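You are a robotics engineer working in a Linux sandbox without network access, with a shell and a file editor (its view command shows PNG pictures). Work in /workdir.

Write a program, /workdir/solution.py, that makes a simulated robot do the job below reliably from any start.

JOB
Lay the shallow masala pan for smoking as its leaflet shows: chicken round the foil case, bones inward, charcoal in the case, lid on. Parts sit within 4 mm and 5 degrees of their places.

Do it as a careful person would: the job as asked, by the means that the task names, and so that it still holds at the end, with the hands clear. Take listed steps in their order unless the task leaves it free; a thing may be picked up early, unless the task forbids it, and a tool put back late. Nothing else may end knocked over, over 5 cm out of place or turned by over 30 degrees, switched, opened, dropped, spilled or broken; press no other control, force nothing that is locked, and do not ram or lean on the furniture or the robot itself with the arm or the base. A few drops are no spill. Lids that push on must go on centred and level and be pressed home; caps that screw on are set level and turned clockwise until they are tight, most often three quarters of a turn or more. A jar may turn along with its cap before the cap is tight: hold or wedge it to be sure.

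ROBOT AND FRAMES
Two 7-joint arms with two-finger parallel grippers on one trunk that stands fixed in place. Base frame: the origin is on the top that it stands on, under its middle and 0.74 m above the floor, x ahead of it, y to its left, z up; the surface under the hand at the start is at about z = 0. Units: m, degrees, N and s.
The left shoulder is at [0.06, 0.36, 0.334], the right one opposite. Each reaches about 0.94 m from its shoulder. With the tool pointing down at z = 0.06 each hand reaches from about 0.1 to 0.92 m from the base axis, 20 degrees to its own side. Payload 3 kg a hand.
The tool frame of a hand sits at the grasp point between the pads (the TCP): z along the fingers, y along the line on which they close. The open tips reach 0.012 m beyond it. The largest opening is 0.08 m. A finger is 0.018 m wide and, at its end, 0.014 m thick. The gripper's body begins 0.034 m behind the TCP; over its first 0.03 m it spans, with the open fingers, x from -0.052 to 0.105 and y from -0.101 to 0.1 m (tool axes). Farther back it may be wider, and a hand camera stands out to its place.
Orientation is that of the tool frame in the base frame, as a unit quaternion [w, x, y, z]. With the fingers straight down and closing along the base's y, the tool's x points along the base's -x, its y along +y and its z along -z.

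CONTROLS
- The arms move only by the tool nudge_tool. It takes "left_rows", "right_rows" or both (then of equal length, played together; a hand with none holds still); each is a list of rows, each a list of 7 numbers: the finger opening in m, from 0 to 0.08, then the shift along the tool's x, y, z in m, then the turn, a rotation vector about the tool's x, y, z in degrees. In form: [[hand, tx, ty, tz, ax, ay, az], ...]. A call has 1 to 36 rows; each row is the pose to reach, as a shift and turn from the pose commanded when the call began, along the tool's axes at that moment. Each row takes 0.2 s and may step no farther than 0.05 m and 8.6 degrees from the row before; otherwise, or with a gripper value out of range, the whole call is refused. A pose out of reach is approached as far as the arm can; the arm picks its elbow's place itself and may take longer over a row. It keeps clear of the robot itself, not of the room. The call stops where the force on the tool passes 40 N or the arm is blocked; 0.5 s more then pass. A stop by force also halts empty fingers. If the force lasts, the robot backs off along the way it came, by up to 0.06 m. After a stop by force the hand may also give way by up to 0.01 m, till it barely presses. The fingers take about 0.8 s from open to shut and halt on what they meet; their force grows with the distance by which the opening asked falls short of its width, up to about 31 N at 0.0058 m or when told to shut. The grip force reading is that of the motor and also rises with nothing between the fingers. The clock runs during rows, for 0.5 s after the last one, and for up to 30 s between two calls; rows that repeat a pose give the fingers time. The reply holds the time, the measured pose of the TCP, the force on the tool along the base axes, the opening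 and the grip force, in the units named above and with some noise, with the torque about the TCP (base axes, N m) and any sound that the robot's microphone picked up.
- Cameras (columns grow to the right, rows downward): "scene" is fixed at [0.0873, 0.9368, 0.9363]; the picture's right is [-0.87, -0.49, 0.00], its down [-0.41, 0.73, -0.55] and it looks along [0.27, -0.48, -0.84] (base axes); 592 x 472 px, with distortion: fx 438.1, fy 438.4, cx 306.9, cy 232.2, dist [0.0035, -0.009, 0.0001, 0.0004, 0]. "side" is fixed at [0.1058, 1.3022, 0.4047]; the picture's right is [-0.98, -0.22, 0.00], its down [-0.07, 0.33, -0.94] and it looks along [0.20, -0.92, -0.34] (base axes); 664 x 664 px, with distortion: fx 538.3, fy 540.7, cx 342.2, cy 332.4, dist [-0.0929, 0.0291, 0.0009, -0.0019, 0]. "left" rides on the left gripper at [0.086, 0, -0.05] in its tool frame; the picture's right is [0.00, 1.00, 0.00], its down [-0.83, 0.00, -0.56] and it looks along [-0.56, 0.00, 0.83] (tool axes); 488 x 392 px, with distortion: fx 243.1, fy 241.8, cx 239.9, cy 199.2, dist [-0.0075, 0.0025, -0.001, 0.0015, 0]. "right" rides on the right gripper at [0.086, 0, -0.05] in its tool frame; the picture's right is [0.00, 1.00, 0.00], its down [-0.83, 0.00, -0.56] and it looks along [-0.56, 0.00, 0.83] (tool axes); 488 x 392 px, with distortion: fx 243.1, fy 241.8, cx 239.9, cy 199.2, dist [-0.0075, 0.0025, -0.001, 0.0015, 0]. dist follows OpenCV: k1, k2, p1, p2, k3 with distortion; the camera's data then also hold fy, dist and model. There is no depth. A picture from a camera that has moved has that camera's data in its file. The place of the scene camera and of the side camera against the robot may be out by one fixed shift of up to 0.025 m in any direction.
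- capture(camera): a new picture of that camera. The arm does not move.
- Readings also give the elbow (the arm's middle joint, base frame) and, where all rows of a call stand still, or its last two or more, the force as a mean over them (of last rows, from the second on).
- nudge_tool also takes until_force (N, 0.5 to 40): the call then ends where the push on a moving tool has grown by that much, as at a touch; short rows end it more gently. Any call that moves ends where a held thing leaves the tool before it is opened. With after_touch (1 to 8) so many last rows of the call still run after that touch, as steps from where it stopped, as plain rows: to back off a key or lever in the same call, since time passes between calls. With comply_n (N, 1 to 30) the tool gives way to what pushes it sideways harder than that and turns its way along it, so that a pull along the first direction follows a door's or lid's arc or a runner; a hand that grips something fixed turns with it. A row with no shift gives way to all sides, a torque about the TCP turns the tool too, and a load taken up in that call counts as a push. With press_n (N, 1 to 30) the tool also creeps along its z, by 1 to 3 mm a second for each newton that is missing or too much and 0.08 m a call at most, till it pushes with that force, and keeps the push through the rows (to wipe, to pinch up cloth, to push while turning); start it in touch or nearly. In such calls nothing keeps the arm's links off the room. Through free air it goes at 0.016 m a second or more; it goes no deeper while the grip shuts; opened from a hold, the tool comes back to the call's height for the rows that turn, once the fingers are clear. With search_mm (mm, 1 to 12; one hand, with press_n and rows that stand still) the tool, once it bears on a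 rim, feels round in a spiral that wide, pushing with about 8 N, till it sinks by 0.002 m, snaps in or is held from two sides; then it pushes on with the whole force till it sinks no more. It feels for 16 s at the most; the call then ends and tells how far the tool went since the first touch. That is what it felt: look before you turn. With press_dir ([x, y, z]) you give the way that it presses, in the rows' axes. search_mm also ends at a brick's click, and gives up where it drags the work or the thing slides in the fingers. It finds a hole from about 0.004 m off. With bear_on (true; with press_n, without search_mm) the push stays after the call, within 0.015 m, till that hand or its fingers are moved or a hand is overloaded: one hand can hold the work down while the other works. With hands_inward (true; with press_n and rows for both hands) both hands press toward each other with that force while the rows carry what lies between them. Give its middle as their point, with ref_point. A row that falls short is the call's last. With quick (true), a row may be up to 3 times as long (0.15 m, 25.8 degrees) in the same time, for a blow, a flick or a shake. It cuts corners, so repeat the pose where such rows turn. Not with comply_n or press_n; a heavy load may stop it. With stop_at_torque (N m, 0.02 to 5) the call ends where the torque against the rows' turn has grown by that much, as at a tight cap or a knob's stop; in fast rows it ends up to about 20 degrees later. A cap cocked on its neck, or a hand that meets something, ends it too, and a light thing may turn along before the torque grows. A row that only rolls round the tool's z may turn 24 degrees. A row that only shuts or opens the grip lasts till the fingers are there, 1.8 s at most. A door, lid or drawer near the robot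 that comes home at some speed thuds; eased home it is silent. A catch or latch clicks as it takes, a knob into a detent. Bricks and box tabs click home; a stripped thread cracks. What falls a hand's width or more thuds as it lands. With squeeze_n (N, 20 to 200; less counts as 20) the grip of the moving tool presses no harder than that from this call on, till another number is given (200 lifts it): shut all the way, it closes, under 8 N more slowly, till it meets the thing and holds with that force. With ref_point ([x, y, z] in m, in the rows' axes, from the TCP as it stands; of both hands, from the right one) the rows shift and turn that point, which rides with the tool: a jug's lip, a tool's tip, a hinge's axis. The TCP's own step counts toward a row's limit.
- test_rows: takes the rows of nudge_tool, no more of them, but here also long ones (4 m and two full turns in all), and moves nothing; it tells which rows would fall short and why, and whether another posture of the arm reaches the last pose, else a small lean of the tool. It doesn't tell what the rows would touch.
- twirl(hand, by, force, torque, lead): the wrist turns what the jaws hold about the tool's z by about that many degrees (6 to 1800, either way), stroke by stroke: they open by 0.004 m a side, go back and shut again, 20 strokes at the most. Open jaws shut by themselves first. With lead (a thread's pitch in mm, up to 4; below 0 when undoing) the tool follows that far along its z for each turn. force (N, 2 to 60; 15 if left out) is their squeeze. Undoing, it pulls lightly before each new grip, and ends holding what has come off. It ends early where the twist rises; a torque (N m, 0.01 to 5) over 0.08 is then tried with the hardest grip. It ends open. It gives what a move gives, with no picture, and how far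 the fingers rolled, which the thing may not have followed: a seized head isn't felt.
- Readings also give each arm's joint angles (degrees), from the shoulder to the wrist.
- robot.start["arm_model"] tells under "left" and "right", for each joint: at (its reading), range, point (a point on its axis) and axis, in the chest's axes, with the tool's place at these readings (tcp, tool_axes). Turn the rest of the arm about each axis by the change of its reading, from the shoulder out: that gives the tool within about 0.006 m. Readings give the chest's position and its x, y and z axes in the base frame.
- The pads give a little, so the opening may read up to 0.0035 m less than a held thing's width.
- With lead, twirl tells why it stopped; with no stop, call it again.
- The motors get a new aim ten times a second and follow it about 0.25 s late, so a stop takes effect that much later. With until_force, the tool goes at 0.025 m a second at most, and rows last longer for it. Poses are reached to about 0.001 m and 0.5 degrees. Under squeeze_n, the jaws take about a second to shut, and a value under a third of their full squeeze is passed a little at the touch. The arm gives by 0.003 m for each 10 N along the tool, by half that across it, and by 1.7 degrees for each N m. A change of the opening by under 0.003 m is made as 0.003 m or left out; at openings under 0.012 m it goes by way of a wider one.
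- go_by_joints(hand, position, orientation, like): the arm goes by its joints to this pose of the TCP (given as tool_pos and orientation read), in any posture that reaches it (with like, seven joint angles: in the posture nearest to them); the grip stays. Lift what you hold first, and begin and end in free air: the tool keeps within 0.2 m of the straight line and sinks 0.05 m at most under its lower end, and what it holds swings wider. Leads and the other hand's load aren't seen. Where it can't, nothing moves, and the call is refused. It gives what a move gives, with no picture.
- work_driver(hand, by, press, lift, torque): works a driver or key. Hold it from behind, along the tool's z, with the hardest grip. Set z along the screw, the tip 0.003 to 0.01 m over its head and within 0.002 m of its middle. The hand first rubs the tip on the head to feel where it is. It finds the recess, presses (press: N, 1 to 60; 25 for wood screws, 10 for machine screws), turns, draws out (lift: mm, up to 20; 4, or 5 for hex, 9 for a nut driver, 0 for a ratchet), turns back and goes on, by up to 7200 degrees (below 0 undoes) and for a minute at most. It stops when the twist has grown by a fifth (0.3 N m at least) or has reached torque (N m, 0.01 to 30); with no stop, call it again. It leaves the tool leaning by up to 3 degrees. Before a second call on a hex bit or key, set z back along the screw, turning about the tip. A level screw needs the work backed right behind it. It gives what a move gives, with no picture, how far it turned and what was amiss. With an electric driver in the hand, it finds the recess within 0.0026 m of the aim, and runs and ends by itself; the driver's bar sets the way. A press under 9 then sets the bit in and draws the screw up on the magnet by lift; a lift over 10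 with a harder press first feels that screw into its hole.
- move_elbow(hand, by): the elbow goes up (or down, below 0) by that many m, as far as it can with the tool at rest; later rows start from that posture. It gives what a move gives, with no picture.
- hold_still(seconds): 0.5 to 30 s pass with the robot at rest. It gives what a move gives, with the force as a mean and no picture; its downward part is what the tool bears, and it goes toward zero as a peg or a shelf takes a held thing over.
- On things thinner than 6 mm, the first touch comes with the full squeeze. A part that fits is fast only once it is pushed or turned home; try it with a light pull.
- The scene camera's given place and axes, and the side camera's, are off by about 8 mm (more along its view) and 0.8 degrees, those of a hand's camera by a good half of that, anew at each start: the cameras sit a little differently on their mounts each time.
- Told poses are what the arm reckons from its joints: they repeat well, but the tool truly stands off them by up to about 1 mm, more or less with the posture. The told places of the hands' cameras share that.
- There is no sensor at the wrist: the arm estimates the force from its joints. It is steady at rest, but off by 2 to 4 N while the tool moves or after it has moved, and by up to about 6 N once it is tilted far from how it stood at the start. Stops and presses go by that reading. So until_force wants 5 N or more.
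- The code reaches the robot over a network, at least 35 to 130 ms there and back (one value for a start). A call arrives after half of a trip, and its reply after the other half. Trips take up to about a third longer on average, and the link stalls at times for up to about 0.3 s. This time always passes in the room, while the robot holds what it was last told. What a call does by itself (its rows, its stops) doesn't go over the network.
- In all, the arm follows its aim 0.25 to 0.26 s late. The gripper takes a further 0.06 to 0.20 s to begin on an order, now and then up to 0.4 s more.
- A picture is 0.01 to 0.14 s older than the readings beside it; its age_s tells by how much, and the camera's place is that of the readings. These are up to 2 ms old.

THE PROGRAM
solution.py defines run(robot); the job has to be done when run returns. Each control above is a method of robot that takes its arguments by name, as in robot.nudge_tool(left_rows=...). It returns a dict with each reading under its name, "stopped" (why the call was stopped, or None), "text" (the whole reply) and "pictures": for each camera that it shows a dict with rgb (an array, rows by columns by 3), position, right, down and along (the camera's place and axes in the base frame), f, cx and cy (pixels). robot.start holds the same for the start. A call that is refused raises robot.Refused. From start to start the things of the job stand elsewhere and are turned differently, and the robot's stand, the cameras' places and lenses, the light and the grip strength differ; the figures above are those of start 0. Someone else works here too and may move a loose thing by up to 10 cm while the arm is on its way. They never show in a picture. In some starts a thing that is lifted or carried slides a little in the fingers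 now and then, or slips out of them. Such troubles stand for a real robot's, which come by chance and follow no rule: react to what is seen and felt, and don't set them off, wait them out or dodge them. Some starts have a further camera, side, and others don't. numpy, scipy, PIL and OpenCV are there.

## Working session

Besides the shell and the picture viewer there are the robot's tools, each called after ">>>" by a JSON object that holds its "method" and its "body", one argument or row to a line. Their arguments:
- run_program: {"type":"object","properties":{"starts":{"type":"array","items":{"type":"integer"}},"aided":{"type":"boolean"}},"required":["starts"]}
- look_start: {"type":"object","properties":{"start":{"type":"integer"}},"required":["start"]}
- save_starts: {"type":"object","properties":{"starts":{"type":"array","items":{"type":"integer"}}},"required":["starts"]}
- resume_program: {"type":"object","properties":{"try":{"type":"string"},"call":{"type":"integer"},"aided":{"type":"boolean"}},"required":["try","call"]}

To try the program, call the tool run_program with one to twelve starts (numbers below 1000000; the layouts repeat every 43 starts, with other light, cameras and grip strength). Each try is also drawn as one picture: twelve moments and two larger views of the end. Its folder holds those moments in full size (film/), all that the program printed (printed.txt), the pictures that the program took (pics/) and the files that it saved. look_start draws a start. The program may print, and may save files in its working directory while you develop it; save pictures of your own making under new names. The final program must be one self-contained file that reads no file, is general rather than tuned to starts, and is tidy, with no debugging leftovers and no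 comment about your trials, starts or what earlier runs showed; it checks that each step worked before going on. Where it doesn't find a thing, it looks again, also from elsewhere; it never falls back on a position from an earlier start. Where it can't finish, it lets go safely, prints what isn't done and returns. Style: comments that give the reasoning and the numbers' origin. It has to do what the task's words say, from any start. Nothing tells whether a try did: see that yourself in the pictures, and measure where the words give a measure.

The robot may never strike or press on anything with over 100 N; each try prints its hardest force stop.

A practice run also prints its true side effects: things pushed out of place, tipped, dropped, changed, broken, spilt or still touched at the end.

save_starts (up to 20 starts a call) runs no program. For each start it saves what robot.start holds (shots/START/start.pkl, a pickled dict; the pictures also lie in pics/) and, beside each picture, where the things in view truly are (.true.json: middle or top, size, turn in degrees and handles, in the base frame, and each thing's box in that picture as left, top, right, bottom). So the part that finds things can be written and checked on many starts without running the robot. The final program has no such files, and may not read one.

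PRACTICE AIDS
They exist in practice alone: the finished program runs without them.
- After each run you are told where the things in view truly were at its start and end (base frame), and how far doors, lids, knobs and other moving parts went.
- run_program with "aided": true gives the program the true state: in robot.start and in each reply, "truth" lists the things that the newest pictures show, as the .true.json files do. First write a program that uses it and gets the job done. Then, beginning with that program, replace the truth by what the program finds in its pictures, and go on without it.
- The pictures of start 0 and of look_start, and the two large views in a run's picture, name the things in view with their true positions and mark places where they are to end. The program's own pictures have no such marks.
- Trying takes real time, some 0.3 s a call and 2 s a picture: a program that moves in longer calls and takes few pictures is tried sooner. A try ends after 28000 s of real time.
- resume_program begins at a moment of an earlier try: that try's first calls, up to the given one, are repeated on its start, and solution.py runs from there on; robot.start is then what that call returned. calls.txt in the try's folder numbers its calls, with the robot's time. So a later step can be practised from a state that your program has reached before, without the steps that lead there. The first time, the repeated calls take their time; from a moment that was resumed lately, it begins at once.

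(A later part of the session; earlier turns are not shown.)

```bash
cd /workdir && cat src/40_things.py src/41_eyes.py
```

```text
# ---------------------------------------------------------------- the things

MASALA, TRAY_FLOOR, CASE_FLOOR = 0.008, 0.004, 0.003    # how high they lift what lies on them

Grip = namedtuple("Grip", "pose width")     # the tool in the thing's frame; the width between the pads


def resting(shape, turns):
    """The shape turned in each of these ways, with its lowest point at z = 0."""
    return [Pose([0, 0, -(shape.points @ R[2]).min()], R) for R in turns]


class Thing:
    """A loose thing, and where it was last seen."""

    rests = [Pose()]    # the ways in which it may lie on a level surface
    usual = 1           # so many of them come about unless it is dropped
    turn = 0            # degrees between the headings to try in a search; 0 for a round thing
    spacing = 0.004     # and m between the places
    widths = ()         # between the pads, along its x, y and z
    bulk = (0, 0, 0)    # where it is thickest

    def __init__(self):
        self.pose = None

    @property
    def points(self):
        return self.pose(self.shape.points)

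    @property
    def upright(self):
        return self.pose.R[2, 2] > 0.9

    def sweep(self, picture, middle, reach, rests=None):
        return sweep(self.shape, picture, middle, reach, rests or self.rests[:self.usual], self.turn, self.spacing)

    def hints(self, picture, middle):
        """Where it may be in a picture from afar: scores and poses."""
        return self.sweep(picture, middle, 0.5)

    def looks_right(self, picture, pose):
        return True

    def settlings(self):
        """The poses into which it may settle where it is."""
        return [self.pose]

    def ways(self, shift, degrees):
        """The ways in which it may be off where it is."""
        return sliding(shift, degrees * bool(self.turn))

    def grips(self):
        """The grips by which it can be laid in its place."""
        return []

    def plain_grips(self):
        """Grips across each of its level axes, with the finger tips 3 to 6 mm above what it lies on."""
        point = [*self.pose(self.bulk)[:2], self.points[:, 2].min() + 0.0185]
        return [Grip(self.pose.inv() @ Pose(point, pointing_down(heading(axis) + side, lean)), width)
                for lean in (0, 20, -20, 35, -35, 50, -50) for axis, width in zip(self.pose.R.T, self.widths)
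                if abs(axis[2]) < 0.5 and width < 0.07 for side in (90, -90)]

    def turning_up(self):
        """A grip for a quarter turn that brings its top up (or sideways first), and how it then rests.

        The hand leans over the end that goes up, so that it is clear of the surface before and after.
        """
        rising = self.pose.R[:, 2] if self.pose.R[2, 2] > -0.5 else self.pose.R[:, 0]
        frame = flat(*self.pose.p, heading(rising))
        length, _, height = frame.inv()(self.points).max(0)
        tool = frame @ Pose([length - 0.006, 0, height - 0.0055], pointing_down(180, 54))
        width = self.widths[np.argmax(np.abs(frame.R[:, 1] @ self.pose.R))]
        turned = rot_y(np.degrees(np.arcsin(rising[2])) - 90) @ frame.R.T @ self.pose.R
        return Grip(self.pose.inv() @ tool, width), resting(self.shape, [turned])[0]


class Pan(Thing):
    name, shape = "pan", RIM

    @property
    def points(self):
        return self.pose(np.vstack([RIM.points, circle(0.127, 0.075, 150), HANDLES.points]))

    def holds(self, point):
        return apart(point, self.pose.p) < RIM_RADIUS

    def hides(self, point, camera):
        """The share of a point's surroundings that its wall hides from a camera."""
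        sight = np.linspace(point + circle(0.025, 0, 8), camera, 100)
        inside = np.linalg.norm((sight - self.pose.p)[..., :2], axis=2) < RIM_RADIUS + 0.003
        crossing = (inside != inside[0]) & (sight[..., 2] < RIM_HEIGHT)
        return np.mean(crossing.any(0) & (inside[0] == self.holds(point)))


class Tray(Thing):
    name, shape, turn, spacing = "tray", TRAY, 6, 0.012

    def holds(self, point):
        return (np.abs(self.pose.inv()(point)[:2]) < TRAY.points[:, :2].max(0)).all()


class Lid(Thing):
    name, shape, play = "lid", LID, 0.014

    @property
    def points(self):
        return self.pose(np.vstack([LID.points, circle(0.07, 0.03, 60)]))      # with the glass dome

    def looks_right(self, picture, pose):
        return KNOB.fit([picture], pose, sliding(0.005))[0] > 1.1      # the pan's rim passes for its ring

    def ways(self, shift, degrees):
        # Off the top it may also hang askew, or sit up on the pan's rim.
        return np.diag([shift] * 3 + [0.05] * 3)[:5] if self.pose.p[2] > 0.01 else sliding(shift)

    def grips(self):
        # By the knob. Near the arm's own column, the hand has to lean away from it.
        return [Grip(Pose([0, 0, 0.05], pointing_down(yaw, lean)), 0.037) for lean in (25, 0) for yaw in HEADINGS]


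class Case(Thing):
    name, shape, play = "foil case", CASE, 0.012

    def grips(self):
        # High on its flared wall; among the chicken, only the finger tips reach down to its rim.
        return [Grip(Pose([0, 0, z], pointing_down(yaw, lean)), 0.062)
                for z, lean in ((0.024, 0), (0.026, 20), (0.026, -20), (0.026, 35), (0.026, 45), (0.032, 0))
                for yaw in HEADINGS]


class Chicken(Thing):
    turn = 15

    def hints(self, picture, middle):
        return []


class Drumstick(Chicken):
    name, shape, play = "drumstick", DRUMSTICK, 0.008
    rests = [Pose([0, 0, 0.0155])]
    widths, bulk = (0.078, 0.033, 0.031), (0.016, 0, 0)

    def grips(self):
        # Upright, the gripper's body would meet the pan's rim, so the hand leans toward the pan's
        # middle and clears the rim by 5 mm. The pads lie on the one straight stretch of the meat and
        # reach below its widest line, 2 mm short of the floor; elsewhere the wet taper squeezes out.
        return [Grip(Pose([x, 0, 0.0018], pointing_down(0, lean)), 0.029) for x, lean in ((-0.003, 42), (-0.004, 35))]


class Chunk(Chicken):
    name, shape, play = "chunk", CHUNK, 0.006
    rests = resting(CHUNK, [np.eye(3), rot_x(180), rot_x(90), rot_x(-90), rot_y(90), rot_y(-90)])
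    widths = (0.047, 0.037, 0.031)

    def grips(self):
        # As for a drumstick; it lies farther out, so it is held nearer to its inner end.
        # The high grip is for where its neighbours leave the fingers no room.
        return [Grip(Pose([x, 0, z], pointing_down(0, lean)), 0.037)
                for x, z, lean in ((-0.008, 0.005, 42), (-0.010, 0.005, 35), (-0.008, 0.011, 42))]


class Charcoal(Thing):
    name, shape, play, turn = "charcoal", CHARCOAL, 0.009, 15
    # Its foot is uneven: it stands either plumb or tipped by 7 degrees toward TIPS.
    TIPS = np.array([0.75, -0.66, 0.0])
    rests = resting(CHARCOAL, [rot_x(92), np.eye(3), rot_vec(np.radians([5.4, 4.3, 0])),
                               rot_x(-90), rot_y(90), rot_y(-90), rot_x(180)])
    usual = 3
    widths = (0.0265, 0.023, 0.034)

    def hints(self, picture, middle):
        return dark_spots(picture, middle + [0, 0, 0.015], 0.5)

    def looks_right(self, picture, pose):
        brightness = picture.rgb.max(2)
        return np.median(picture.at(brightness, pose(0.6 * CHARCOAL.points))) < 0.6 * np.median(brightness)

    def settlings(self):
        if not self.upright:
            return [self.pose]
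        return [Pose(self.pose.p, rot_z(self.pose.yaw) @ rest.R) for rest in self.rests[1:3]]

    def grips(self):
        # By its top, so that the finger tips stay above the case's rim.
        return [Grip(Pose([0, -0.002, 0.0235], self.pose.R.T @ pointing_down(self.pose.yaw + side)), 0.026)
                for side in (90, 270)]


def around(degrees, radius, rest):
    return flat(0, 0, MASALA, degrees) @ Pose([radius, 0, 0]) @ rest


# The leaflet's steps, with the places in its drawing from above (the pan's handles lie along x).
STEPS = ([(Case, Pose([0, 0, MASALA]))]
         + [(Drumstick, around(degrees, 0.0757, Drumstick.rests[0])) for degrees in (10, 130, 250, 50, 170, 290)]
         + [(Chunk, around(degrees, 0.084, Chunk.rests[0])) for degrees in (90, 210, 330)]
         + [(Charcoal, Pose([0, 0, MASALA + CASE_FLOOR]) @ Charcoal.rests[1])])
LID_SEAT = Pose([0, 0, 0.067])


# ---------------------------------------------------------------- looking

HEADINGS = (180, 135, 225, 90, 270, 45, 315, 0)     # of the hand's camera; toward the robot is easiest
OVERVIEWS = ((0.40, 0.30, 0.62), (0.38, 0.70, 0.55), (0.38, -0.10, 0.55))      # places of the camera
FAR = 0.33              # from here a picture shows 0.2 all round, twice as far as a thing may be moved
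# The least match of a thing where it is expected, and where it is not. Chicken on masala
# matches from 0.55 up and bare masala below 0.4; all else stands out more.
SEEN, FOUND = 0.5, 0.8


def easiest(choices, cost, enough=40):
    """The first choice that costs little enough, else the cheapest, and its cost; None if all are impossible."""
    best, least = None, np.inf
    for choice in choices:
        price = cost(choice)
        if price < least:
            best, least = choice, price
        if least < enough:
            break
    return best, least


def viewing(camera, yaw, elevation):
    """The tool pose that has the camera at a place, looking down so steeply away from the heading yaw."""
    axes = pointing_down(yaw, elevation - 56)       # the camera looks in toward the fingers by 34 degrees
    return Pose(camera - axes @ CAMERA_AT, axes)


class Scene:
    """The things of the job, found and followed with the camera on the working hand."""

    def __init__(self, robot, arm):
        self.robot, self.arm = robot, arm
        self.mount = Pose()
        self.pan, self.tray, self.lid, self.case, self.charcoal = Pan(), Tray(), Lid(), Case(), Charcoal()
        self.chicken = [Drumstick() for _ in range(6)] + [Chunk() for _ in range(3)]
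        self.things = [self.pan, self.tray, self.lid, self.case, self.charcoal, *self.chicken]

    # -- what lies where

    def others(self, thing):
        return [other for other in self.things if other is not thing and other.pose is not None]

    def base(self, thing, point):
        """The pan or the tray, if a thing at this point lies on it."""
        for base in (self.pan, self.tray):
            if base.pose is not None and thing not in (self.pan, self.tray, self.lid) and base.holds(point):
                return base
        return None

    def ground(self, thing, point):
        """The point under this one on which a thing would lie."""
        z = {self.pan: MASALA, self.tray: TRAY_FLOOR, None: 0.0}[self.base(thing, point)]
        if thing is self.lid and self.pan.holds(point):
            z = LID_SEAT.p[2]
        elif self.case in self.others(thing) and apart(point, self.case.pose.p) < 0.025:
            z += CASE_FLOOR
        return np.array([point[0], point[1], z])

    def put(self, thing, pose):
        """Note a thing's pose; what lies on the pan or the tray goes along with it."""
        for other in [other for other in self.others(thing) if self.base(other, other.pose.p) is thing]:
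            other.pose = pose @ thing.pose.inv() @ other.pose
        thing.pose = pose

    def is_free(self, thing, pose, picture):
        """Whether a likeness of the thing is neither a drawing on a leaflet nor another thing."""
        if self.arm.room.hides(pose.p, picture.pose.p):
            return False
        for other in self.others(thing):
            if thing in (self.pan, self.tray, self.lid):
                taken = 0.2 * (thing is not self.lid and other in (self.pan, self.tray, self.lid))
            else:
                taken = {self.pan: 0, self.tray: 0, self.lid: 0.125, self.case: 0.03 * (thing is not self.charcoal)}.get(other, 0.03)
            if apart(pose.p, other.pose.p) < taken:
                return False
        return True

    # -- pictures

    def picture(self):
        data = self.robot.capture(camera=self.arm.side)["pictures"][self.arm.side]
        return Picture(data, self.mount, hand_in_view(self.arm.pose, self.arm.width))

    def look_at(self, point, distance, elevation=80, headings=HEADINGS):
        """A picture of a point from the first of these sides that has a clear view and is easy to reach."""
        def cost(view):
            return self.arm.effort([view]) + (400 * self.pan.hides(point, view(CAMERA_AT)) if self.pan.pose else 0)
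        for slope in elevation + np.array([0, -12, 20, -24, 35]):
            view, _ = easiest([viewing(point + rot_z(yaw) @ rot_y(-slope) @ [distance, 0, 0], yaw, slope)
                               for yaw in headings], cost, 80)
            if view:
                self.arm.travel([view])
                return self.picture()
        raise Setback("there is no view of %s" % np.round(point, 2))

    def look_into_pan(self, distance):
        return [self.look_at(self.pan.pose.p + [0, 0, 0.025], distance, 78, headings)
                for headings in ((180, 150, 210), (90, 270, 60, 300))]

    def overviews(self):
        pictures = []
        for camera in OVERVIEWS:
            self.arm.travel([viewing(camera, 180, 78)])
            pictures.append(self.picture())
        return pictures

    # -- finding

    def survey(self):
        """Calibrate the camera on the pan, then find the leaflets and all the things."""
        overviews = self.overviews()
        self.find(self.pan, overviews)
        pictures = [self.look_at(self.pan.pose.p + rot_z(yaw) @ [-0.03, 0, RIM_HEIGHT], 0.25, 63, (yaw, yaw + 25, yaw - 25))
                    for yaw in (180, 90, 270)]
        self.mount, middle = calibrate(pictures + overviews[:1], self.pan.pose.p)
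        for picture in pictures + overviews:
            picture.pose = picture.told @ self.mount
        self.pan.pose = HANDLES.fit(pictures, flat(*middle, 0, self.pan.pose.yaw), sliding(0, 6))[1]
        self.arm.room.leaflets = leaflets(overviews)
        for thing in (self.lid, self.case, self.charcoal):
            self.find(thing, overviews)
        picture = self.find(self.tray, overviews)
        self.spot(self.chicken, picture, self.tray.pose.p)
        for piece in self.chicken:
            if piece.pose is None:
                self.find(piece)

    def spot(self, things, picture, middle):
        """Give these things the best matches round a point that no other thing has."""
        kinds = {type(thing): thing for thing in things}.values()
        for _, pose, kind in best_first((match, pose, kind) for kind in kinds
                                        for match, pose in kind.sweep(picture, self.ground(kind, middle), 0.2)
                                        if match > FOUND):
            thing = next((thing for thing in things if type(thing) is type(kind) and thing.pose is None), None)
            if thing and self.is_free(thing, pose, picture) and thing.looks_right(picture, pose):
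                thing.pose = pose

    def places_to_look(self, thing, last, overviews):
        """Where it was; then where it seems to be from high above; then everywhere."""
        if last is not None:
            yield last.p
        hints = best_first((score, pose) for picture in overviews or self.overviews()
                           for score, pose in thing.hints(picture, picture.pose.p * [0.9, 1, 0])
                           if self.is_free(thing, pose, picture))
        yield from [pose.p for _, pose in hints[:4]]
        if self.tray.pose and self.pan.pose:
            yield from [self.tray.pose.p, self.pan.pose.p, *self.pan.pose(circle(0.16, 0, 4))]
        yield from [np.array([x, y, 0]) for y in (0.3, 0.55, 0.05, 0.8, -0.2) for x in (0.52, 0.25)]

    def find(self, thing, overviews=None):
        """Look for a thing till it is found; returns the picture that shows it."""
        last = thing.pose
        if last is not None and self.base(thing, last.p):
            self.find(self.base(thing, last.p))      # that may be what was moved
            last = thing.pose
        for point in self.places_to_look(thing, last, overviews):
            try:
                picture = self.look_at(self.ground(thing, point), FAR)
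                likely = [pose for match, pose in thing.sweep(picture, self.ground(thing, point), 0.2)
                          if match > SEEN and self.is_free(thing, pose, picture) and thing.looks_right(picture, pose)]
                for pose in likely[:2]:
                    if self.confirm(thing, pose, picture):
                        return picture
            except Setback:
                continue
        raise Failed("the %s is nowhere to be seen" % thing.name)

    def confirm(self, thing, pose, far):
        """Look from nearer and from the side: only the thing itself matches in both pictures."""
        ground = self.ground(thing, pose.p)
        if thing in (self.pan, self.tray, self.lid):
            pictures = [far] if apart(far.pose.p, ground) < 0.09 else [self.look_at(ground, FAR)]
            match, pose = thing.shape.fit(pictures, pose, sliding(0.02, 4 * (thing is self.tray), 0.02 * (thing is self.pan)))
            if thing is self.pan:
                pose = HANDLES.fit(pictures, flat(*pose.p, thing.pose.yaw if thing.pose else 0), sliding(0, 88), 5)[1].at_height(0)
            elif thing is self.tray:
                # It looks the same turned about: take the heading nearest to the former one.
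                pose = min((pose, pose @ flat(0, 0, 0, 180)), key=lambda pose: pose.gap(thing.pose or Pose())[1])
        else:
            near = self.look_at(ground + [0, 0, 0.015], 0.22, 80 if self.pan.holds(ground) else 58)
            fits = []
            for i, rest in enumerate(thing.rests):
                for _, pose in thing.sweep(near, ground, 0.016, [rest])[:1]:
                    match, pose = thing.shape.fit([near, far], pose, sliding(0.003, 5 * bool(thing.turn)))
                    fits.append((match * (1 if i < thing.usual else 0.88), pose))
            match, pose = best_first(fits + [(0, pose)])[0]
        found = match > (SEEN if thing in self.chicken and self.pan.holds(ground) else FOUND)
        if found:
            self.put(thing, pose)
        return found

    def see(self, thing, pictures, shift, degrees):
        """Refine a thing's pose; it must be about where it is thought to be."""
        match, pose = best_first(thing.shape.fit(pictures, pose, thing.ways(shift, degrees))
                                 for pose in thing.settlings())[0]
        # It may have been moved between the pictures, so each of them has to show it.
        if match < SEEN or min(thing.shape.match([picture], pose)[0] for picture in pictures) < 0.5 * match - 0.15:
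            raise Setback("it is not where it was")
        # Seen only from low down, a millimetre of error in height would pass for two along the view.
        sight = pictures[-1].pose.p - pose.p
        along = rot_z(heading(sight))[:, 0]
        thing.pose = pose.shifted(along * (along @ (thing.pose.p - pose.p)) * (sight[2] < 1.2 * along @ sight))

    def check(self, base, picture):
        """Whether the pan or the tray still stands where it did; if not, it is looked for."""
        near, wide = [base.shape.fit([picture], base.pose, sliding(shift)) for shift in (0.0015, 0.008)]
        match, pose = near if near[0] > 0.85 * wide[0] else wide        # a rim has a second edge
        if match > FOUND and apart(pose.p, base.pose.p) < (0.0025 if base is self.pan else 0.004):
            # One picture errs by half a millimetre, so it is weighed against the earlier ones.
            self.put(base, base.pose.shifted(0.4 * (pose.p - base.pose.p)))
            return True
        self.find(base)
        return False

    def see_held_lid(self, picture, expected):
        """The lid's pose in the fingers. It may have slid along the pads and swung about its knob."""
        x, y, z = self.arm.pose.R.T
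        swing = np.radians(25) * y
        slides = np.array([[*0.008 * x, 0, 0, 0], [*0.008 * z, 0, 0, 0],
                           [*np.cross(swing, expected.p - self.arm.pose.p), *swing]])
        self.lid.pose = expected
        match, self.lid.pose = best_first(LID.fit([picture], pose, self.lid.ways(0.004, 0))
                                          for pose in (expected, LID.fit([picture], expected, slides)[1]))[0]
        if match < FOUND:
            raise Setback("it is not where it was in the fingers")

    def arrangement(self):
        """Where the chicken lies against the pan's handles; the glass lid hides neither."""
        pictures = self.look_into_pan(0.24)
        pan = HANDLES.fit(pictures, self.pan.pose, sliding(0.01, 4))[1]
        return np.array([pan.inv()(piece.shape.fit(pictures, piece.pose, sliding(0.008, 8))[1].p)
                         for piece in self.chicken])
```

```bash
cd /workdir && cat src/30_picture.py src/31_shapes.py src/32_spotting.py
```

```text
# ---------------------------------------------------------------- pictures

def sample(image, pixels):
    """The image at pixels (n, m, 2), interpolated; zero outside."""
    return cv2.remap(image, pixels.astype(np.float32), None, cv2.INTER_LINEAR)


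def hand_in_view(tool, width):
    """Corners of the gripper's body and of its fingers' tips and roots, with a millimetre to spare."""
    body = [(x, y, z) for x in (0, 0.033) for y in (-0.06, 0.06) for z in (-0.034, -0.05)]
    fingers = [[(x, side * (width / 2 + y), z) for x in (-0.0095, 0.0095) for y, z in profile]
               for side in (-1, 1)
               for profile in ([(0.0, 0.0105), (0.0135, 0.0105), (0.018, -0.01), (0.0, -0.01)],
                               [(0.007, -0.008), (0.018, -0.008), (0.032, -0.05), (0.015, -0.05)])]
    return [tool(corners) for corners in [body, *fingers]]


class Picture:
    """A picture with its camera. mount is the camera's true pose in its told one."""

    def __init__(self, data, mount=Pose(), hand=()):
        self.rgb = np.asarray(data["rgb"], np.float32)
        self.told = Pose(data["position"], np.array([data["right"], data["down"], data["along"]]).T)
        self.pose = self.told @ mount
        self.K = np.array([[data["f"], 0, data["cx"]], [0, data.get("fy", data["f"]), data["cy"]], [0, 0, 1]])
        self.dist = np.array(data.get("dist", [0.0] * 5), float)
        self.hand = self.mask(hand)
        self.clear = np.pad(1 - self.hand[3:-3, 3:-3], 3)

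    def mask(self, parts):
        """1 where any of these convex parts shows."""
        mask = np.zeros(self.rgb.shape[:2], np.float32)
        for part in parts:
            corners = cv2.convexHull(np.clip(self.project(part), -5000, 5000).astype(np.float32))
            cv2.fillConvexPoly(mask, np.round(corners * 16).astype(np.int32), 1, shift=4)
        return mask

    def project(self, points):
        """Pixels (..., 2) of points in the base frame; far outside for those behind or beside it."""
        local = self.pose.inv()(points)
        x, y = np.moveaxis(local[..., :2] / np.maximum(local[..., 2:], 1e-4), -1, 0)
        k1, k2, p1, p2, k3 = self.dist
        r2 = np.minimum(x * x + y * y, 2.0)
        gain = 1 + r2 * (k1 + r2 * (k2 + r2 * k3))
        x, y = (x * gain + 2 * p1 * x * y + p2 * (r2 + 2 * x * x),
                y * gain + 2 * p2 * x * y + p1 * (r2 + 2 * y * y))
        return np.stack([x * self.K[0, 0] + self.K[0, 2], y * self.K[1, 1] + self.K[1, 2]], -1)

    def rays(self, pixels):
        """Unit directions (n, 3) of pixels, in the camera's own axes."""
        plane = cv2.undistortPoints(np.asarray(pixels, float).reshape(-1, 1, 2), self.K, self.dist)[:, 0]
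        rays = np.c_[plane, np.ones(len(plane))]
        return rays / np.linalg.norm(rays, axis=1, keepdims=True)

    def at(self, image, points):
        """An image of this picture's size at points (n, 3) of the base frame."""
        return sample(image, self.project(points)[:, None])[:, 0]

    def sees(self, points):
        """Which points lie in the picture and not behind the hand."""
        return self.at(self.clear, points) > 0.99

    @cached_property
    def edges(self):
        """Each edge's direction as (cos 2a, sin 2a), scaled by how it stands out nearby.

        So a faint edge in the hand's shadow counts about as much as a bright one. Red against
        blue is a fourth channel: it marks the marinade's border, and no shadow changes it.
        """
        logs = np.log(cv2.GaussianBlur(self.rgb, (0, 0), 0.8) + 12)
        gy, gx = np.gradient(np.dstack([logs, 1.5 * (logs[..., 0] - logs[..., 2])]), axis=(0, 1))
        strength = np.sqrt((gx * gx + gy * gy).sum(2))
        scale = strength * (cv2.GaussianBlur(strength, (0, 0), 3) + np.median(strength)) + 1e-9
        return np.dstack([(gx * gx - gy * gy).sum(2), 2 * (gx * gy).sum(2)]) * (self.clear / scale)[..., None]


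def on_level(camera, rays, z):
    rays = rays @ camera.R.T
    return camera.p + rays * (z - camera.p[2]) / np.minimum(rays[:, 2:], -1e-3)


class Shape:
    """A thing's looks in its own frame: convex parts, and closed lines that show as edges."""

    def __init__(self, parts=(), lines=()):
        self.parts, self.lines = list(parts), list(lines)
        self.size = np.abs(np.vstack(self.parts + self.lines)[:, :2]).max()

    @cached_property
    def points(self):
        """Points all over it, some 4 mm apart."""
        cloud = [(part[:, None] + part) / 2 for part in self.parts]
        cloud += [np.linspace(line, np.roll(line, -1, 0), 60) for line in self.lines]
        return thinned(np.vstack([points.reshape(-1, 3) for points in cloud]), 0.004)

    def outline(self, picture, pose):
        """Points on the outline in this picture, and the edge's direction at each as in Picture.edges."""
        hulls = [part[cv2.convexHull(picture.project(pose(part)).astype(np.float32), returnPoints=False)[:, 0]]
                 for part in self.parts]
        points, angles = [], []
        for loop in hulls + self.lines:
            sides = np.diff(picture.project(pose(np.vstack([loop, loop[:1]]))), axis=0)
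            run = np.r_[0, np.cumsum(np.minimum(np.hypot(*sides.T), 300))]
            at = np.interp(np.linspace(0, run[-1], int(min(run[-1] / 1.5, 150)), endpoint=False), run, range(len(run)))
            i = at.astype(int)
            points.append(loop[i] + (np.roll(loop, -1, 0) - loop)[i] * (at - i)[:, None])
            angles.append(2 * np.arctan2(sides[i, 0], -sides[i, 1]))
        points, angles = np.vstack(points), np.concatenate(angles)
        shown = picture.sees(pose(points))
        if len(self.parts) > 1:
            inner = cv2.erode(picture.mask([pose(part) for part in self.parts]), np.ones((3, 3)))
            shown &= picture.at(inner, pose(points)) < 0.5
        return points[shown], np.c_[np.cos(angles), np.sin(angles)][shown]

    def match(self, pictures, pose, steps=np.zeros((1, 6)), blur=0.0):
        """How well the outline lies on edges, for the pose nudged by each step.

        About 1 where the thing is, about 0 elsewhere. blur (m) widens the edges.
        """
        turns = (Rotation.from_rotvec(steps[:, 3:]).as_matrix() @ pose.R).transpose(0, 2, 1)
        total, count = np.zeros(len(steps)), 0
        for picture in pictures:
            points, directions = self.outline(picture, pose)
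            sigma = blur * picture.K[0, 0] / np.linalg.norm(pose.p - picture.pose.p)
            edges = cv2.GaussianBlur(picture.edges, (0, 0), sigma) if sigma > 0.7 else picture.edges
            for some in np.array_split(np.arange(len(steps)), len(steps) // 2000 + 1) if len(points) else ():
                placed = points @ turns[some] + (pose.p + steps[some, :3])[:, None]
                total[some] += (sample(edges, picture.project(placed)) * directions).sum((1, 2))
            count += len(points)
        return total / max(count, 30)

    def fit(self, pictures, pose, ways, rounds=4):
        """The best match, and its pose, within some steps (k, 6) each way of the given pose."""
        travels = np.linalg.norm(ways[:, :3], axis=1) + 0.7 * self.size * np.linalg.norm(ways[:, 3:], axis=1)
        most, least = (8, 3) if len(ways) < 4 else (4, 2)
        counts = np.clip(travels / 0.0015, least, most).astype(int)
        ways, blur = ways / counts[:, None], 0.35 * (travels / counts).max()
        for _ in range(rounds):
            steps = np.stack(np.meshgrid(*[np.arange(-n, n + 1) for n in counts]), -1).reshape(-1, len(ways)) @ ways
            matches = self.match(pictures, pose, steps, blur)
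            pose = pose.nudged(steps[np.argmax(matches)])
            ways, blur, counts = ways / 2.5, blur / 2.5, [least] * len(ways)
        return float(matches.max()), pose


def sliding(shift, degrees=0.0, lift=0.0):
    """The ways in which a thing on a level surface may be off."""
    ways = np.diag([shift, shift, lift, 0, 0, np.radians(degrees)])
    return ways[ways.any(1)]


# ---------------------------------------------------------------- the things' shapes

def lofted(sections):
    """Convex parts between elliptic sections along x: (x, middle y, middle z, half y, half z) in mm."""
    ring = circle(1, 0, 16)[:, [2, 0, 1]]
    rings = [([x, y, z] + ring * [0, ry, rz]) / 1000 for x, y, z, ry, rz in sections]
    return [np.vstack(pair) for pair in zip(rings, rings[1:])]


def tube(radius, path):
    ball = radius * np.vstack([circle(np.cos(a), np.sin(a), 12) for a in np.radians([-70, -35, 0, 35, 70])])
    return [np.vstack([ball + a, ball + b]) for a, b in zip(path, path[1:])]


# Measured from the things' silhouettes, in mm about the middle of each.
# A drumstick lies along x with its bone toward -x.
DRUMSTICK = Shape(lofted([
    (-38.3, 0.6, -7.5, 3.5, 3.4), (-36.5, 0.6, -7.3, 6.6, 6.0), (-32, 0.7, -7, 8.9, 7.4), (-26, 0.6, -7, 6.7, 6.0),
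    (-21, -0.2, -6.1, 4.8, 4.6), (-12, -1.2, -4, 9.1, 8.4), (0, 0.2, -3.1, 14.4, 11.6), (10, -0.2, -0.8, 15.2, 16.2),
    (18, 0.1, -0.3, 17.7, 15.4), (26, -0.1, -1.8, 15.3, 13.3), (32, -0.5, -1.3, 11.6, 10.2),
    (36, -0.8, -0.7, 7.1, 5.0), (38.7, -0.5, -1.1, 1.7, 0.8)]))
CHUNK = Shape([np.array([
    (24.1, -2.5, -10.4), (-22.8, 9.9, 9.5), (-18.3, -18.6, 5.2), (-9.8, 17.1, -13.7), (1.2, 5.8, 16.7),
    (-24, -4.1, -11.8), (11, -17.8, 1.1), (18.4, 15.3, 4.5), (2, -7.9, -15.5), (-20.1, -13.5, 11.8),
    (-12.8, 19.5, 0.9), (-20.9, 16.9, -9.8), (18.8, 16.6, -14), (16.2, -12.5, -16.1), (-23.9, -10.1, 2.5),
    (-15.5, -13.5, -15.6), (-24.6, 11.4, -11), (-17, -10, 13.7), (3.2, -17.7, -12.2), (-5.1, 14.6, 12),
    (18.8, -9.6, 9.5), (20.9, 10.5, 0.8)]) / 1000])
# The charcoal as it is to stand, its long side upright.
CHARCOAL = Shape([np.array([
    (12.8, 11.8, 16.5), (-13.7, 8.8, -16.9), (-14, -7.6, 17), (13.2, -2.1, -15.6), (13.1, -10.4, 16.4),
    (-12.3, -11.1, 0.9), (-3.2, 11.9, 16.1), (13, 10.5, -1.7), (8.1, -8.5, -4), (-13.2, 6.2, 4.8),
    (-0.8, -9.6, -16.2), (12.5, 7.4, -16.9), (-3, 4.4, 17.7), (12.6, -6.7, 0.4), (8.7, 12.4, -0.8),
    (12.9, 11.1, -13.1), (-13.3, 11.7, -7.9), (1.9, -11.5, 16.2)]) / 1000])
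# The round things count from the middle of their foot.
CASE = Shape(lines=[circle(0.032, 0.028, 60), circle(0.0205, 0.003, 60)])
KNOB = Shape(lines=[circle(0.0185, 0.056, 30)])
LID = Shape(lines=[circle(0.125, 0.009, 120), circle(0.112, 0.013, 120), *KNOB.lines])
RIM_RADIUS, RIM_HEIGHT = 0.120, 0.0732      # the inner edge of the pan's bright rim
RIM = Shape(lines=[circle(RIM_RADIUS, RIM_HEIGHT, 150)])
HANDLES = Shape([part * [side, 1, 1] for side in (-1, 1) for part in tube(0.0055, [
    (0.126, 0.0352, 0.057), (0.149, 0.0322, 0.057), (0.158, 0.027, 0.057), (0.1615, 0.016, 0.057),
    (0.1615, -0.016, 0.057), (0.158, -0.027, 0.057), (0.149, -0.0322, 0.057), (0.126, -0.0352, 0.057)])])
TRAY = Shape(lines=[np.vstack([np.roll(circle(radius, 0.004, 24), -6 * i, 0)[:7] + (0.143 * x, 0.1005 * y, 0)
                               for i, (x, y) in enumerate([(1, 1), (-1, 1), (-1, -1), (1, -1)])])
                    for radius in (0.012, 0.0068)])     # outside and inside its low wall
LEAFLET = Shape(lines=[np.array([(0, -0.21, 0.002), (0, 0.21, 0.002), (0.153, 0.21, 0.265), (0.153, -0.21, 0.265)])])


# ---------------------------------------------------------------- the pan's rim as a gauge

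def rim_rays(picture, middle, reach):
    """Rays to where the pan's dark inside meets its bright rim, sought so far (m) about a guess."""
    offsets = np.arange(-reach, reach, 0.0002)
    points = np.r_[middle[:2], RIM_HEIGHT] + circle(1, 0, 120)[:, None] * (RIM_RADIUS + offsets)[:, None]
    pixels = picture.project(points)
    # Masala and marinade have next to no blue; steel has.
    blue = ndimage.gaussian_filter1d(sample(np.ascontiguousarray(picture.rgb[..., 2]), pixels), 2, axis=1)
    rise = np.gradient(blue, axis=1) / (np.minimum.accumulate(blue, axis=1) + 25)
    # The first steep rise outward: the rim's outer edge may rise again to a bright top.
    steep = (rise > 0.5 * rise.max(1, keepdims=True)) & (rise >= np.roll(rise, -1, 1)) & (rise >= np.roll(rise, 1, 1))
    found = pixels[np.arange(len(pixels)), steep.argmax(1)]
    good = sample(picture.clear, pixels).all(1) & (blue.max(1) > 1.8 * blue.min(1) + 8)
    return picture.rays(found[good]) if good.any() else np.zeros((0, 3))


def rim_misfit(camera, rays, middle):
    """How far the rays pass the rim, in pixels or thereabouts."""
    points = on_level(camera, rays, RIM_HEIGHT)
    return (np.hypot(*(points[:, :2] - middle).T) - RIM_RADIUS) * 240 / np.linalg.norm(points - camera.p, axis=1)


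def calibrate(pictures, middle):
    """The camera's mount and the pan's middle, from pictures of the rim taken from several sides."""
    unknowns = np.r_[np.zeros(6), middle[:2]]
    for reach in (0.02, 0.006, 0.003):
        for picture in pictures:
            picture.pose = picture.told @ Pose().nudged(unknowns[:6])
        rays = [rim_rays(picture, unknowns[6:], reach) for picture in pictures]

        def misfit(x):
            mount = Pose().nudged(x[:6])
            # The mount is said to be off by some 4 mm and 0.4 degrees.
            return np.concatenate([rim_misfit(p.told @ mount, r, x[6:]) for p, r in zip(pictures, rays)]
                                  + [x[:6] / [0.003, 0.003, 0.006, 0.005, 0.005, 0.005]])
        result = least_squares(misfit, unknowns, loss="soft_l1", f_scale=0.3, x_scale=0.001)
        unknowns = result.x
    if np.median(np.abs(result.fun)) > 0.5:
        raise Setback("the pictures of the pan don't agree")
    return Pose().nudged(unknowns[:6]), unknowns[6:]


# ---------------------------------------------------------------- spotting things in a picture

def patch(picture, middle, reach, spacing):
    """Points (n, m, 3) round a middle, and which of them show and are within reach on the top."""
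    x, y = np.meshgrid(*[np.arange(-reach, reach, spacing)] * 2)
    grid = middle + np.dstack([x, y, 0 * x])
    shown = sample(picture.clear, picture.project(grid)) > 0
    return grid, shown & (np.hypot(x, y) < reach) & (grid[..., 0] > 0.03) & (grid[..., 0] < WALL_X)


def peaks(values, least, apart):
    """Where a map has its separate maxima above a least value, the highest first."""
    rows, columns = np.nonzero((values == ndimage.maximum_filter(values, 2 * apart + 1)) & (values > least))
    kept = []
    for spot in sorted(zip(rows, columns), key=lambda spot: -values[spot]):
        if all(np.hypot(*np.subtract(spot, other)) > apart for other in kept):
            kept.append(spot)
    return kept


def best_first(fits):
    return sorted(fits, key=lambda fit: -fit[0])


def sweep(shape, picture, middle, reach, rests, turn=0, spacing=0.004):
    """Matches and poses, the best first, of a shape anywhere within reach of a middle.

    rests are the ways in which it may lie there; turn is the step between the headings
    to try, or 0 for a round thing.
    """
    poses = [flat(*middle, yaw) @ rest for rest in rests for yaw in range(0, 360, turn or 360)]
    grid, inside = patch(picture, middle, reach, spacing)
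    steps = np.pad(grid[inside] - middle, ((0, 0), (0, 3)))
    matches = np.zeros((*inside.shape, len(poses)), np.float32)
    for i, pose in enumerate(poses):
        matches[inside, i] = shape.match([picture], pose, steps, 0.35 * spacing)
    # The coarse grid can't tell a thing from its likeness turned about, so several ways are refined.
    matches = ndimage.maximum_filter(matches, (3, 3, 1))
    return best_first(
        best_first(shape.fit([picture], poses[i].shifted(grid[spot] - middle), sliding(2 * spacing, 0.7 * turn), 3)
                   for i in np.argsort(-matches[spot])[:4])[0]
        for spot in peaks(ndimage.gaussian_filter(matches.max(2), 0.7), 0.1, 5)[:20])


def dark_spots(picture, middle, reach):
    """The contrasts and places of black things about 0.03 across."""
    grid, inside = patch(picture, middle, reach, 0.002)
    brightness = ndimage.uniform_filter(sample(picture.rgb.max(2), picture.project(grid)), 5) + 5
    # Two thirds of the surroundings must be brighter: that rules out the corners of larger dark things.
    around = [np.roll(brightness, step[:2].round().astype(int), (0, 1)) for step in circle(15, 0, 12)]
    contrast = np.sort(around, axis=0)[4] / brightness * ndimage.binary_erosion(inside, iterations=5)
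    return [(contrast[spot], Pose(grid[spot])) for spot in peaks(contrast, 1.6, 12)]


def leaflets(pictures):
    """The poses of the leaflets along the wall: the middle of each one's lower edge."""
    ways = np.array([[0.03, 0, 0, 0, 0, 0], [0, 0.03, 0, 0, 0, 0], [0, 0, 0, 0, 0, np.radians(5)]])
    found = []
    for match, pose in best_first(LEAFLET.fit(pictures, flat(0.53, y, 0), ways) for y in np.arange(-0.7, 1.0, 0.05)):
        if match > 1.0 and all(abs(pose.p[1] - other.p[1]) > 0.42 for other in found):
            found.append(pose)
    return found
```

```bash
cd /workdir && cat src/dev_run.py build.sh exp.sh sm.sh dl.sh; cat x5.py; ls
```

```text
# ================================================================ development harness (not in the final file)
import pickle, time, traceback, sys
np.set_printoptions(suppress=True, linewidth=220)
LOG = []; STATE = dict(calls=0, truth=[], clock=0, tag='')
def DEV(*a): print("%d %.0fs" % (STATE['calls'], STATE['clock']), *a, file=open("dev.txt", "a"))
class Proxy:
    def __init__(s, robot): s.r = robot; s.start = robot.start; s.Refused = robot.Refused
    def __getattr__(s, name):
        f = getattr(s.r, name)
        def call(**k):
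            STATE['calls'] += 1
            try: r = f(**k)
            except s.Refused as e: DEV('   REFUSED', name, str(e)[:200]); raise
            STATE['clock'] = r.get('clock', STATE['clock'])
            if name == 'capture':
                STATE['truth'] = r.get('truth', []); who = [fr.name for fr in traceback.extract_stack() if fr.name in TAGS]
                d = {k_: v for k_, v in dict(COOK[0].arm.reply, **r).items() if k_ != 'pictures'}
                d['pictures'] = {c: dict(p, rgb=cv2.imencode('.png', np.asarray(p['rgb'], np.uint8))[1] if False else None) for c, p in r['pictures'].items()}
                d['mount'] = (COOK[0].scene.mount.p, COOK[0].scene.mount.R); d['call'] = STATE['calls']
                LOG.append(('/'.join(who), d)); DEV('   picture', len(LOG), '/'.join(who))
            elif name == 'test_rows':
                if 'every row' not in r['text']: DEV('   test', r['text'][:260])
            else:
                side = k.get('hand') or ('left' if 'left_rows' in k else 'right')
                DEV('     ', name[:5], r[side + '_tool_pos'], np.round(r[side + '_joint angles']).astype(int).tolist(), r[side + '_ft_force'], r[side + '_grip_width'], 'STOPPED ' + str(r['stopped']) if r['stopped'] else '', {a: b for a, b in k.items() if a in ('until_force',)} or '', r['text'][r['text'].find('sound'):][:80] if 'sound' in r['text'] else '')
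            return r
        return call
TAGS = ('survey', 'find', 'confirm', 'approach', 'take', 'set_down', 'inspect', 'overviews', 'look_into_pan', 'check'); COOK = []
KEY = {'pan': 'masala', 'foil case': 'case', 'chunk': 'thigh'}
def against(thing, pose=None):
    pose = pose or thing.pose
    if pose is None: return 'none'
    T = [t for t in STATE['truth'] if KEY.get(thing.name, thing.name) in t['name']]
    o = '%s yaw %.1f tilt %.0f' % (pose.p.round(4), pose.yaw, np.degrees(np.arccos(min(1, pose.R[2, 2]))))
    if not T: return o
    t = min(T, key=lambda t: apart(t['centre'], pose.p)); e = (pose.p - t['centre']) * 1000
    return o + ' ERR %.1f %.1f yaw %.1f (true z %.4f tilt %s)' % (e[0], e[1], (pose.yaw - t['yaw'] + 180) % 360 - 180 if thing.turn or thing.name == 'pan' else 0, t['centre'][2], t['tilt'])
def wrap(cls, name, before=None, after=None):
    f = getattr(cls, name)
    def g(self, *a, **k):
        if before: before(self, *a)
        try: r = f(self, *a, **k)
        except Failed as e: DEV('  !!', name, e, 'match %.2f' % STATE.get('match', 0)); raise
        if after: after(self, r, *a)
        return r
    g.__name__ = name; setattr(cls, name, g)
def _fit(s, r, *a): STATE['match'] = r[0]; STATE['fits'] = (STATE.get('fits', []) + [round(r[0], 2)])[-2:]; STATE['fit'] = r[1]
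wrap(Shape, 'fit', after=_fit)
wrap(Scene, 'see', after=lambda s, r, t, *a: DEV('  see', t.name, STATE['fits'][-len(t.settlings()):], against(t)))
wrap(Scene, 'confirm', after=lambda s, r, t, p, *a: DEV('  confirm', t.name, r, STATE['fits'], against(t) if r else against(t, p)))
wrap(Scene, 'check', after=lambda s, r, t, *a: DEV('  check', t.name, r, '%.2f' % STATE['match'], ((STATE['fit'].p - t.pose.p) * 1000).round(1), against(t)))
wrap(Scene, 'find', before=lambda s, t, *a: DEV(' FIND', t.name))
wrap(Scene, 'spot', after=lambda s, r, ts, *a: [DEV('  spot', t.name, against(t)) for t in ts])
wrap(Scene, 'survey', after=lambda s, r: DEV('SURVEYED mount', (s.mount.p * 1000).round(1), Rotation.from_matrix(s.mount.R).as_rotvec(degrees=True).round(2), 'pan', against(s.pan), 'leaflets', [l.p.round(2) for l in s.arm.room.leaflets]))
def _grip(t, g): w = t.pose @ g.pose; return 'yaw %.0f lean %.0f width %.3f' % (w.yaw, np.degrees(np.arcsin(w.R[2, 0])), g.width)
wrap(Cook, 'take'); wrap(Cook, 'approach', before=lambda s, t, g, *a: DEV(' TAKE', t.name, t.pose.p.round(3), _grip(t, g), 'cost %.0f' % s.cost(t, g, t.pose)))
def _off(s, r, stroke):
    t, (base, place) = STATE['thing'], STATE['goal']
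    e = (base.pose @ place).inv() @ t.pose; o = 'seen %s %s' % ((e.p * 1000).round(1), Rotation.from_matrix(e.R).as_rotvec(degrees=True).round(1))
    T = [u for u in STATE['truth'] if KEY.get(t.name, t.name) in u['name']]; P = [u for u in STATE['truth'] if 'masala' in u['name']]
    if T and P and base is s.scene.pan:
        u = min(T, key=lambda u: apart(u['centre'], t.pose.p)); G = flat(*P[0]['centre'][:2], 0, (P[0]['yaw'] + 90) % 180 - 90) @ place
        o += ' TRUE %s yaw %.0f tilt %s' % ((G.inv()(u['centre']) * 1000).round(1), (u['yaw'] - G.yaw + 180) % 360 - 180 if t.turn else 0, u['tilt'])
    DEV(' LAID' if base is s.scene.pan else ' STAGED', t.name, o)
def _wd(s, p): STATE['goal'] = (s.scene.pan, p); DEV(' SET', s.held.name, p.p.round(3), round(p.yaw))
wrap(Cook, 'way_down', before=_wd)
def _sd(s, st):
    STATE['thing'] = s.held
    if not s.scene.pan.holds(st[-1].p): STATE['goal'] = (s.scene.tray, s.scene.tray.pose.inv() @ st[-1] @ s.hold)
wrap(Cook, 'set_down', before=_sd, after=_off)
wrap(Scene, 'see_held_lid', after=lambda s, r, p, e: DEV('  held lid', STATE['fits'], ((s.lid.pose.p - e.p) * 1000).round(1), round(s.lid.pose.gap(e)[1], 1)))
def _arr(s, r):
    DEV('  arrangement', (np.linalg.norm(r - STATE['arr'], axis=1) * 1000).round(1) if 'arr' in STATE else ''); STATE['arr'] = r
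wrap(Scene, 'arrangement', after=_arr)
wrap(Cook, 'lay', before=lambda s, t, p: DEV('LAY', t.name))
wrap(Cook, 'inspect', before=lambda s: DEV('INSPECT'))
wrap(Cook, 'advance'); wrap(Cook, 'move_lid')
_init = Cook.__init__
def _init2(s, robot): _init(s, robot); COOK.append(s)
Cook.__init__ = _init2
_run = run
def run(robot):
    t0 = time.time()
    try: _run(Proxy(robot))
    finally: pickle.dump(LOG, open('log.pkl', 'wb')); DEV('END real %.0f cpu %.0f' % (time.time() - t0, time.process_time()))
#!/bin/bash
# build.sh [final]
cd /workdir; cat src/10_base.py src/20_motion.py src/3*.py src/4*.py > final.py
if [ "$1" = final ]; then cp final.py solution.py; else cat final.py src/dev_run.py $1 > solution.py; fi
python3 -m py_compile solution.py; python3 -m pyflakes final.py 2>/dev/null; wc -l solution.py
#!/bin/bash
# usage: exp.sh experiment.py  -> solution.py
cd /workdir; cat src/00_dev.py src/10_base.py src/20_motion.py $(ls src/3*.py src/4*.py 2>/dev/null) src/dev_help.py $1 > solution.py; python3 -m py_compile solution.py
#!/bin/bash
# sm.sh RUN : one line per laid thing, and troubles
for d in runs/$1*; do echo "== $d $(tail -1 $d/dev.txt)"; sed 's/np.float64//g' $d/dev.txt | grep -E "LAID|!!|FIND|passed its limit" | grep -v '!! advance' | awk -v s="$(grep SURVEYED $d/dev.txt | cut -d' ' -f1)" '$1>s || /!!/' | sed -E 's/ [0-9]+s +/ /; s/seen \[ *([^ ]+) +([^ ]+) +[^ ]+ *\] \[ *[^ ]+ +[^ ]+ +([^ ]+) *\]/s(\1 \2 \3)/; s/TRUE \[ *([^ ]+) +([^ ]+) +[^ ]+ *\] yaw ([^ ]+) tilt ([0-9]+)/T(\1 \2 \3 t\4)/; s/LAID //; s/drumstick/dr/; s/nudge.*STOPPED.*/40N/' | cut -c1-90 | paste -sd'|' ; done
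#!/bin/bash
# dl.sh RUN : high-level log
grep -hvE '^[0-9]+ [0-9]+s +(nudge|go_by|picture)' runs/$1*/dev.txt | sed 's/np.float64//g' | cut -c1-${2:-190}
def work(robot):
    room,L,S=setup(robot)
    D=[t for t in S['truth'] if 'drumstick' in t['name']]
    D.sort(key=lambda t:t['centre'][0]); t=D[0]; home=tpose(t)
    def rel(near):
        r=robot.capture(camera='left'); t=tr(r,'drumstick',near); return tpose(t),t
    trials=[(x,lean,yaw,dy) for lean,xs in ((42,(-2,2)),(35,(-4,-1))) for x in xs for yaw in (0,-4) for dy in (-1.5,1.5)]
    for i,(x,lean,yaw,dy) in enumerate(trials):
        g=Pose([x/1000,dy/1000,0.0018],pointing_down(yaw,lean)); tool=tpose(t)@g
        try:
            L.set_grip(0.044); L.travel([tool.shifted([0,0,0.1]),tool]); L.move(tool.shifted([0,0,0.008]))
            L.aim=L.pose; L.move(tool,step=0.004,until_force=9); miss=tpose(t).inv()(L.pose.p)*1000-g.p*1000
            L.set_grip(0,squeeze_n=20); w0=L.width
            L.move(*[tool.shifted([0,0.03*(j%3==1),0.03+0.07*(j%2)]) for j in range(1,11)])
            p,t=rel(L.pose.p); e=(L.pose@Pose([0,0,0],pointing_down(0,lean)).inv()); d=e.inv()(p.p)*1000
            hold=L.pose.inv()@p; back=home@hold.inv(); w1=L.width
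            L.move(back.shifted([0,0,0.008])); L.aim=L.pose; L.move(back,step=0.004,until_force=7); L.set_grip(L.width+0.008); L.move(back.shifted([0,0,0.1]),step=0.02)
            q,t=rel(back.p); f=home.inv()(q.p)*1000
            DEV(x,lean,yaw,dy,'miss',miss.round(1),'w%.1f>%.1f'%(w0*1000,w1*1000),'inhand yaw %.0f x%.1f y%.1f'%((p.yaw-e.yaw+180)%360-180,d[0]+x,d[1]),'laid %.0f %.1f %.1f'%(q.yaw-home.yaw,f[0],f[1]))
        except Failed as e: DEV(x,lean,yaw,dy,'failed',e)
__pycache__
a1.py
a2.py
a3.py
a4.py
a5.py
a6.py
a7.py
a8.py
a9.py
aik.py
build.sh
c1.py
c2.py
c3.py
c4.py
c5.py
c5.txt
c6.py
c7.py
c8.py
c9.py
coalmatch.py
d1.py
d10.py
d11.py
d12.py
d2.py
d3.py
d4.py
d5.py
d6.py
d7.py
d8.py
d9.py
dl.sh
dry.py
dump.py
dv.py
e1.py
e10.py
e11.py
e12.py
e2.py
e20.py
e21.py
e22.py
e23.py
e3.py
e4.py
e5.py
e6.py
e7.py
e8.py
e9.py
ed.py
exp.sh
fake.py
final.py
holds.py
hull.py
hull2.py
hull3.py
k1.py
k10.py
k2.py
k3.py
k4.py
k5.py
k6.py
k7.py
k8.py
k9.py
leaf1.npy
lib.py
models.pkl
models2.pkl
mont.py
mounts026.pkl
pics
q1.py
q2.py
q3.py
q4.py
q5.py
q6.py
q7.py
q8.py
reach.py
rect.py
runs
shapefit.py
shapefit2.py
shapes.pkl
shots
show.py
sm.sh
solution.py
src
src_old1
src_old2
start0
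t1.py
t2.py
t3.py
t4.py
t5.py
truth.py
v
x1.py
x2.py
x3.py
x4.py
x5.py
x_probe.py
z1.py
```

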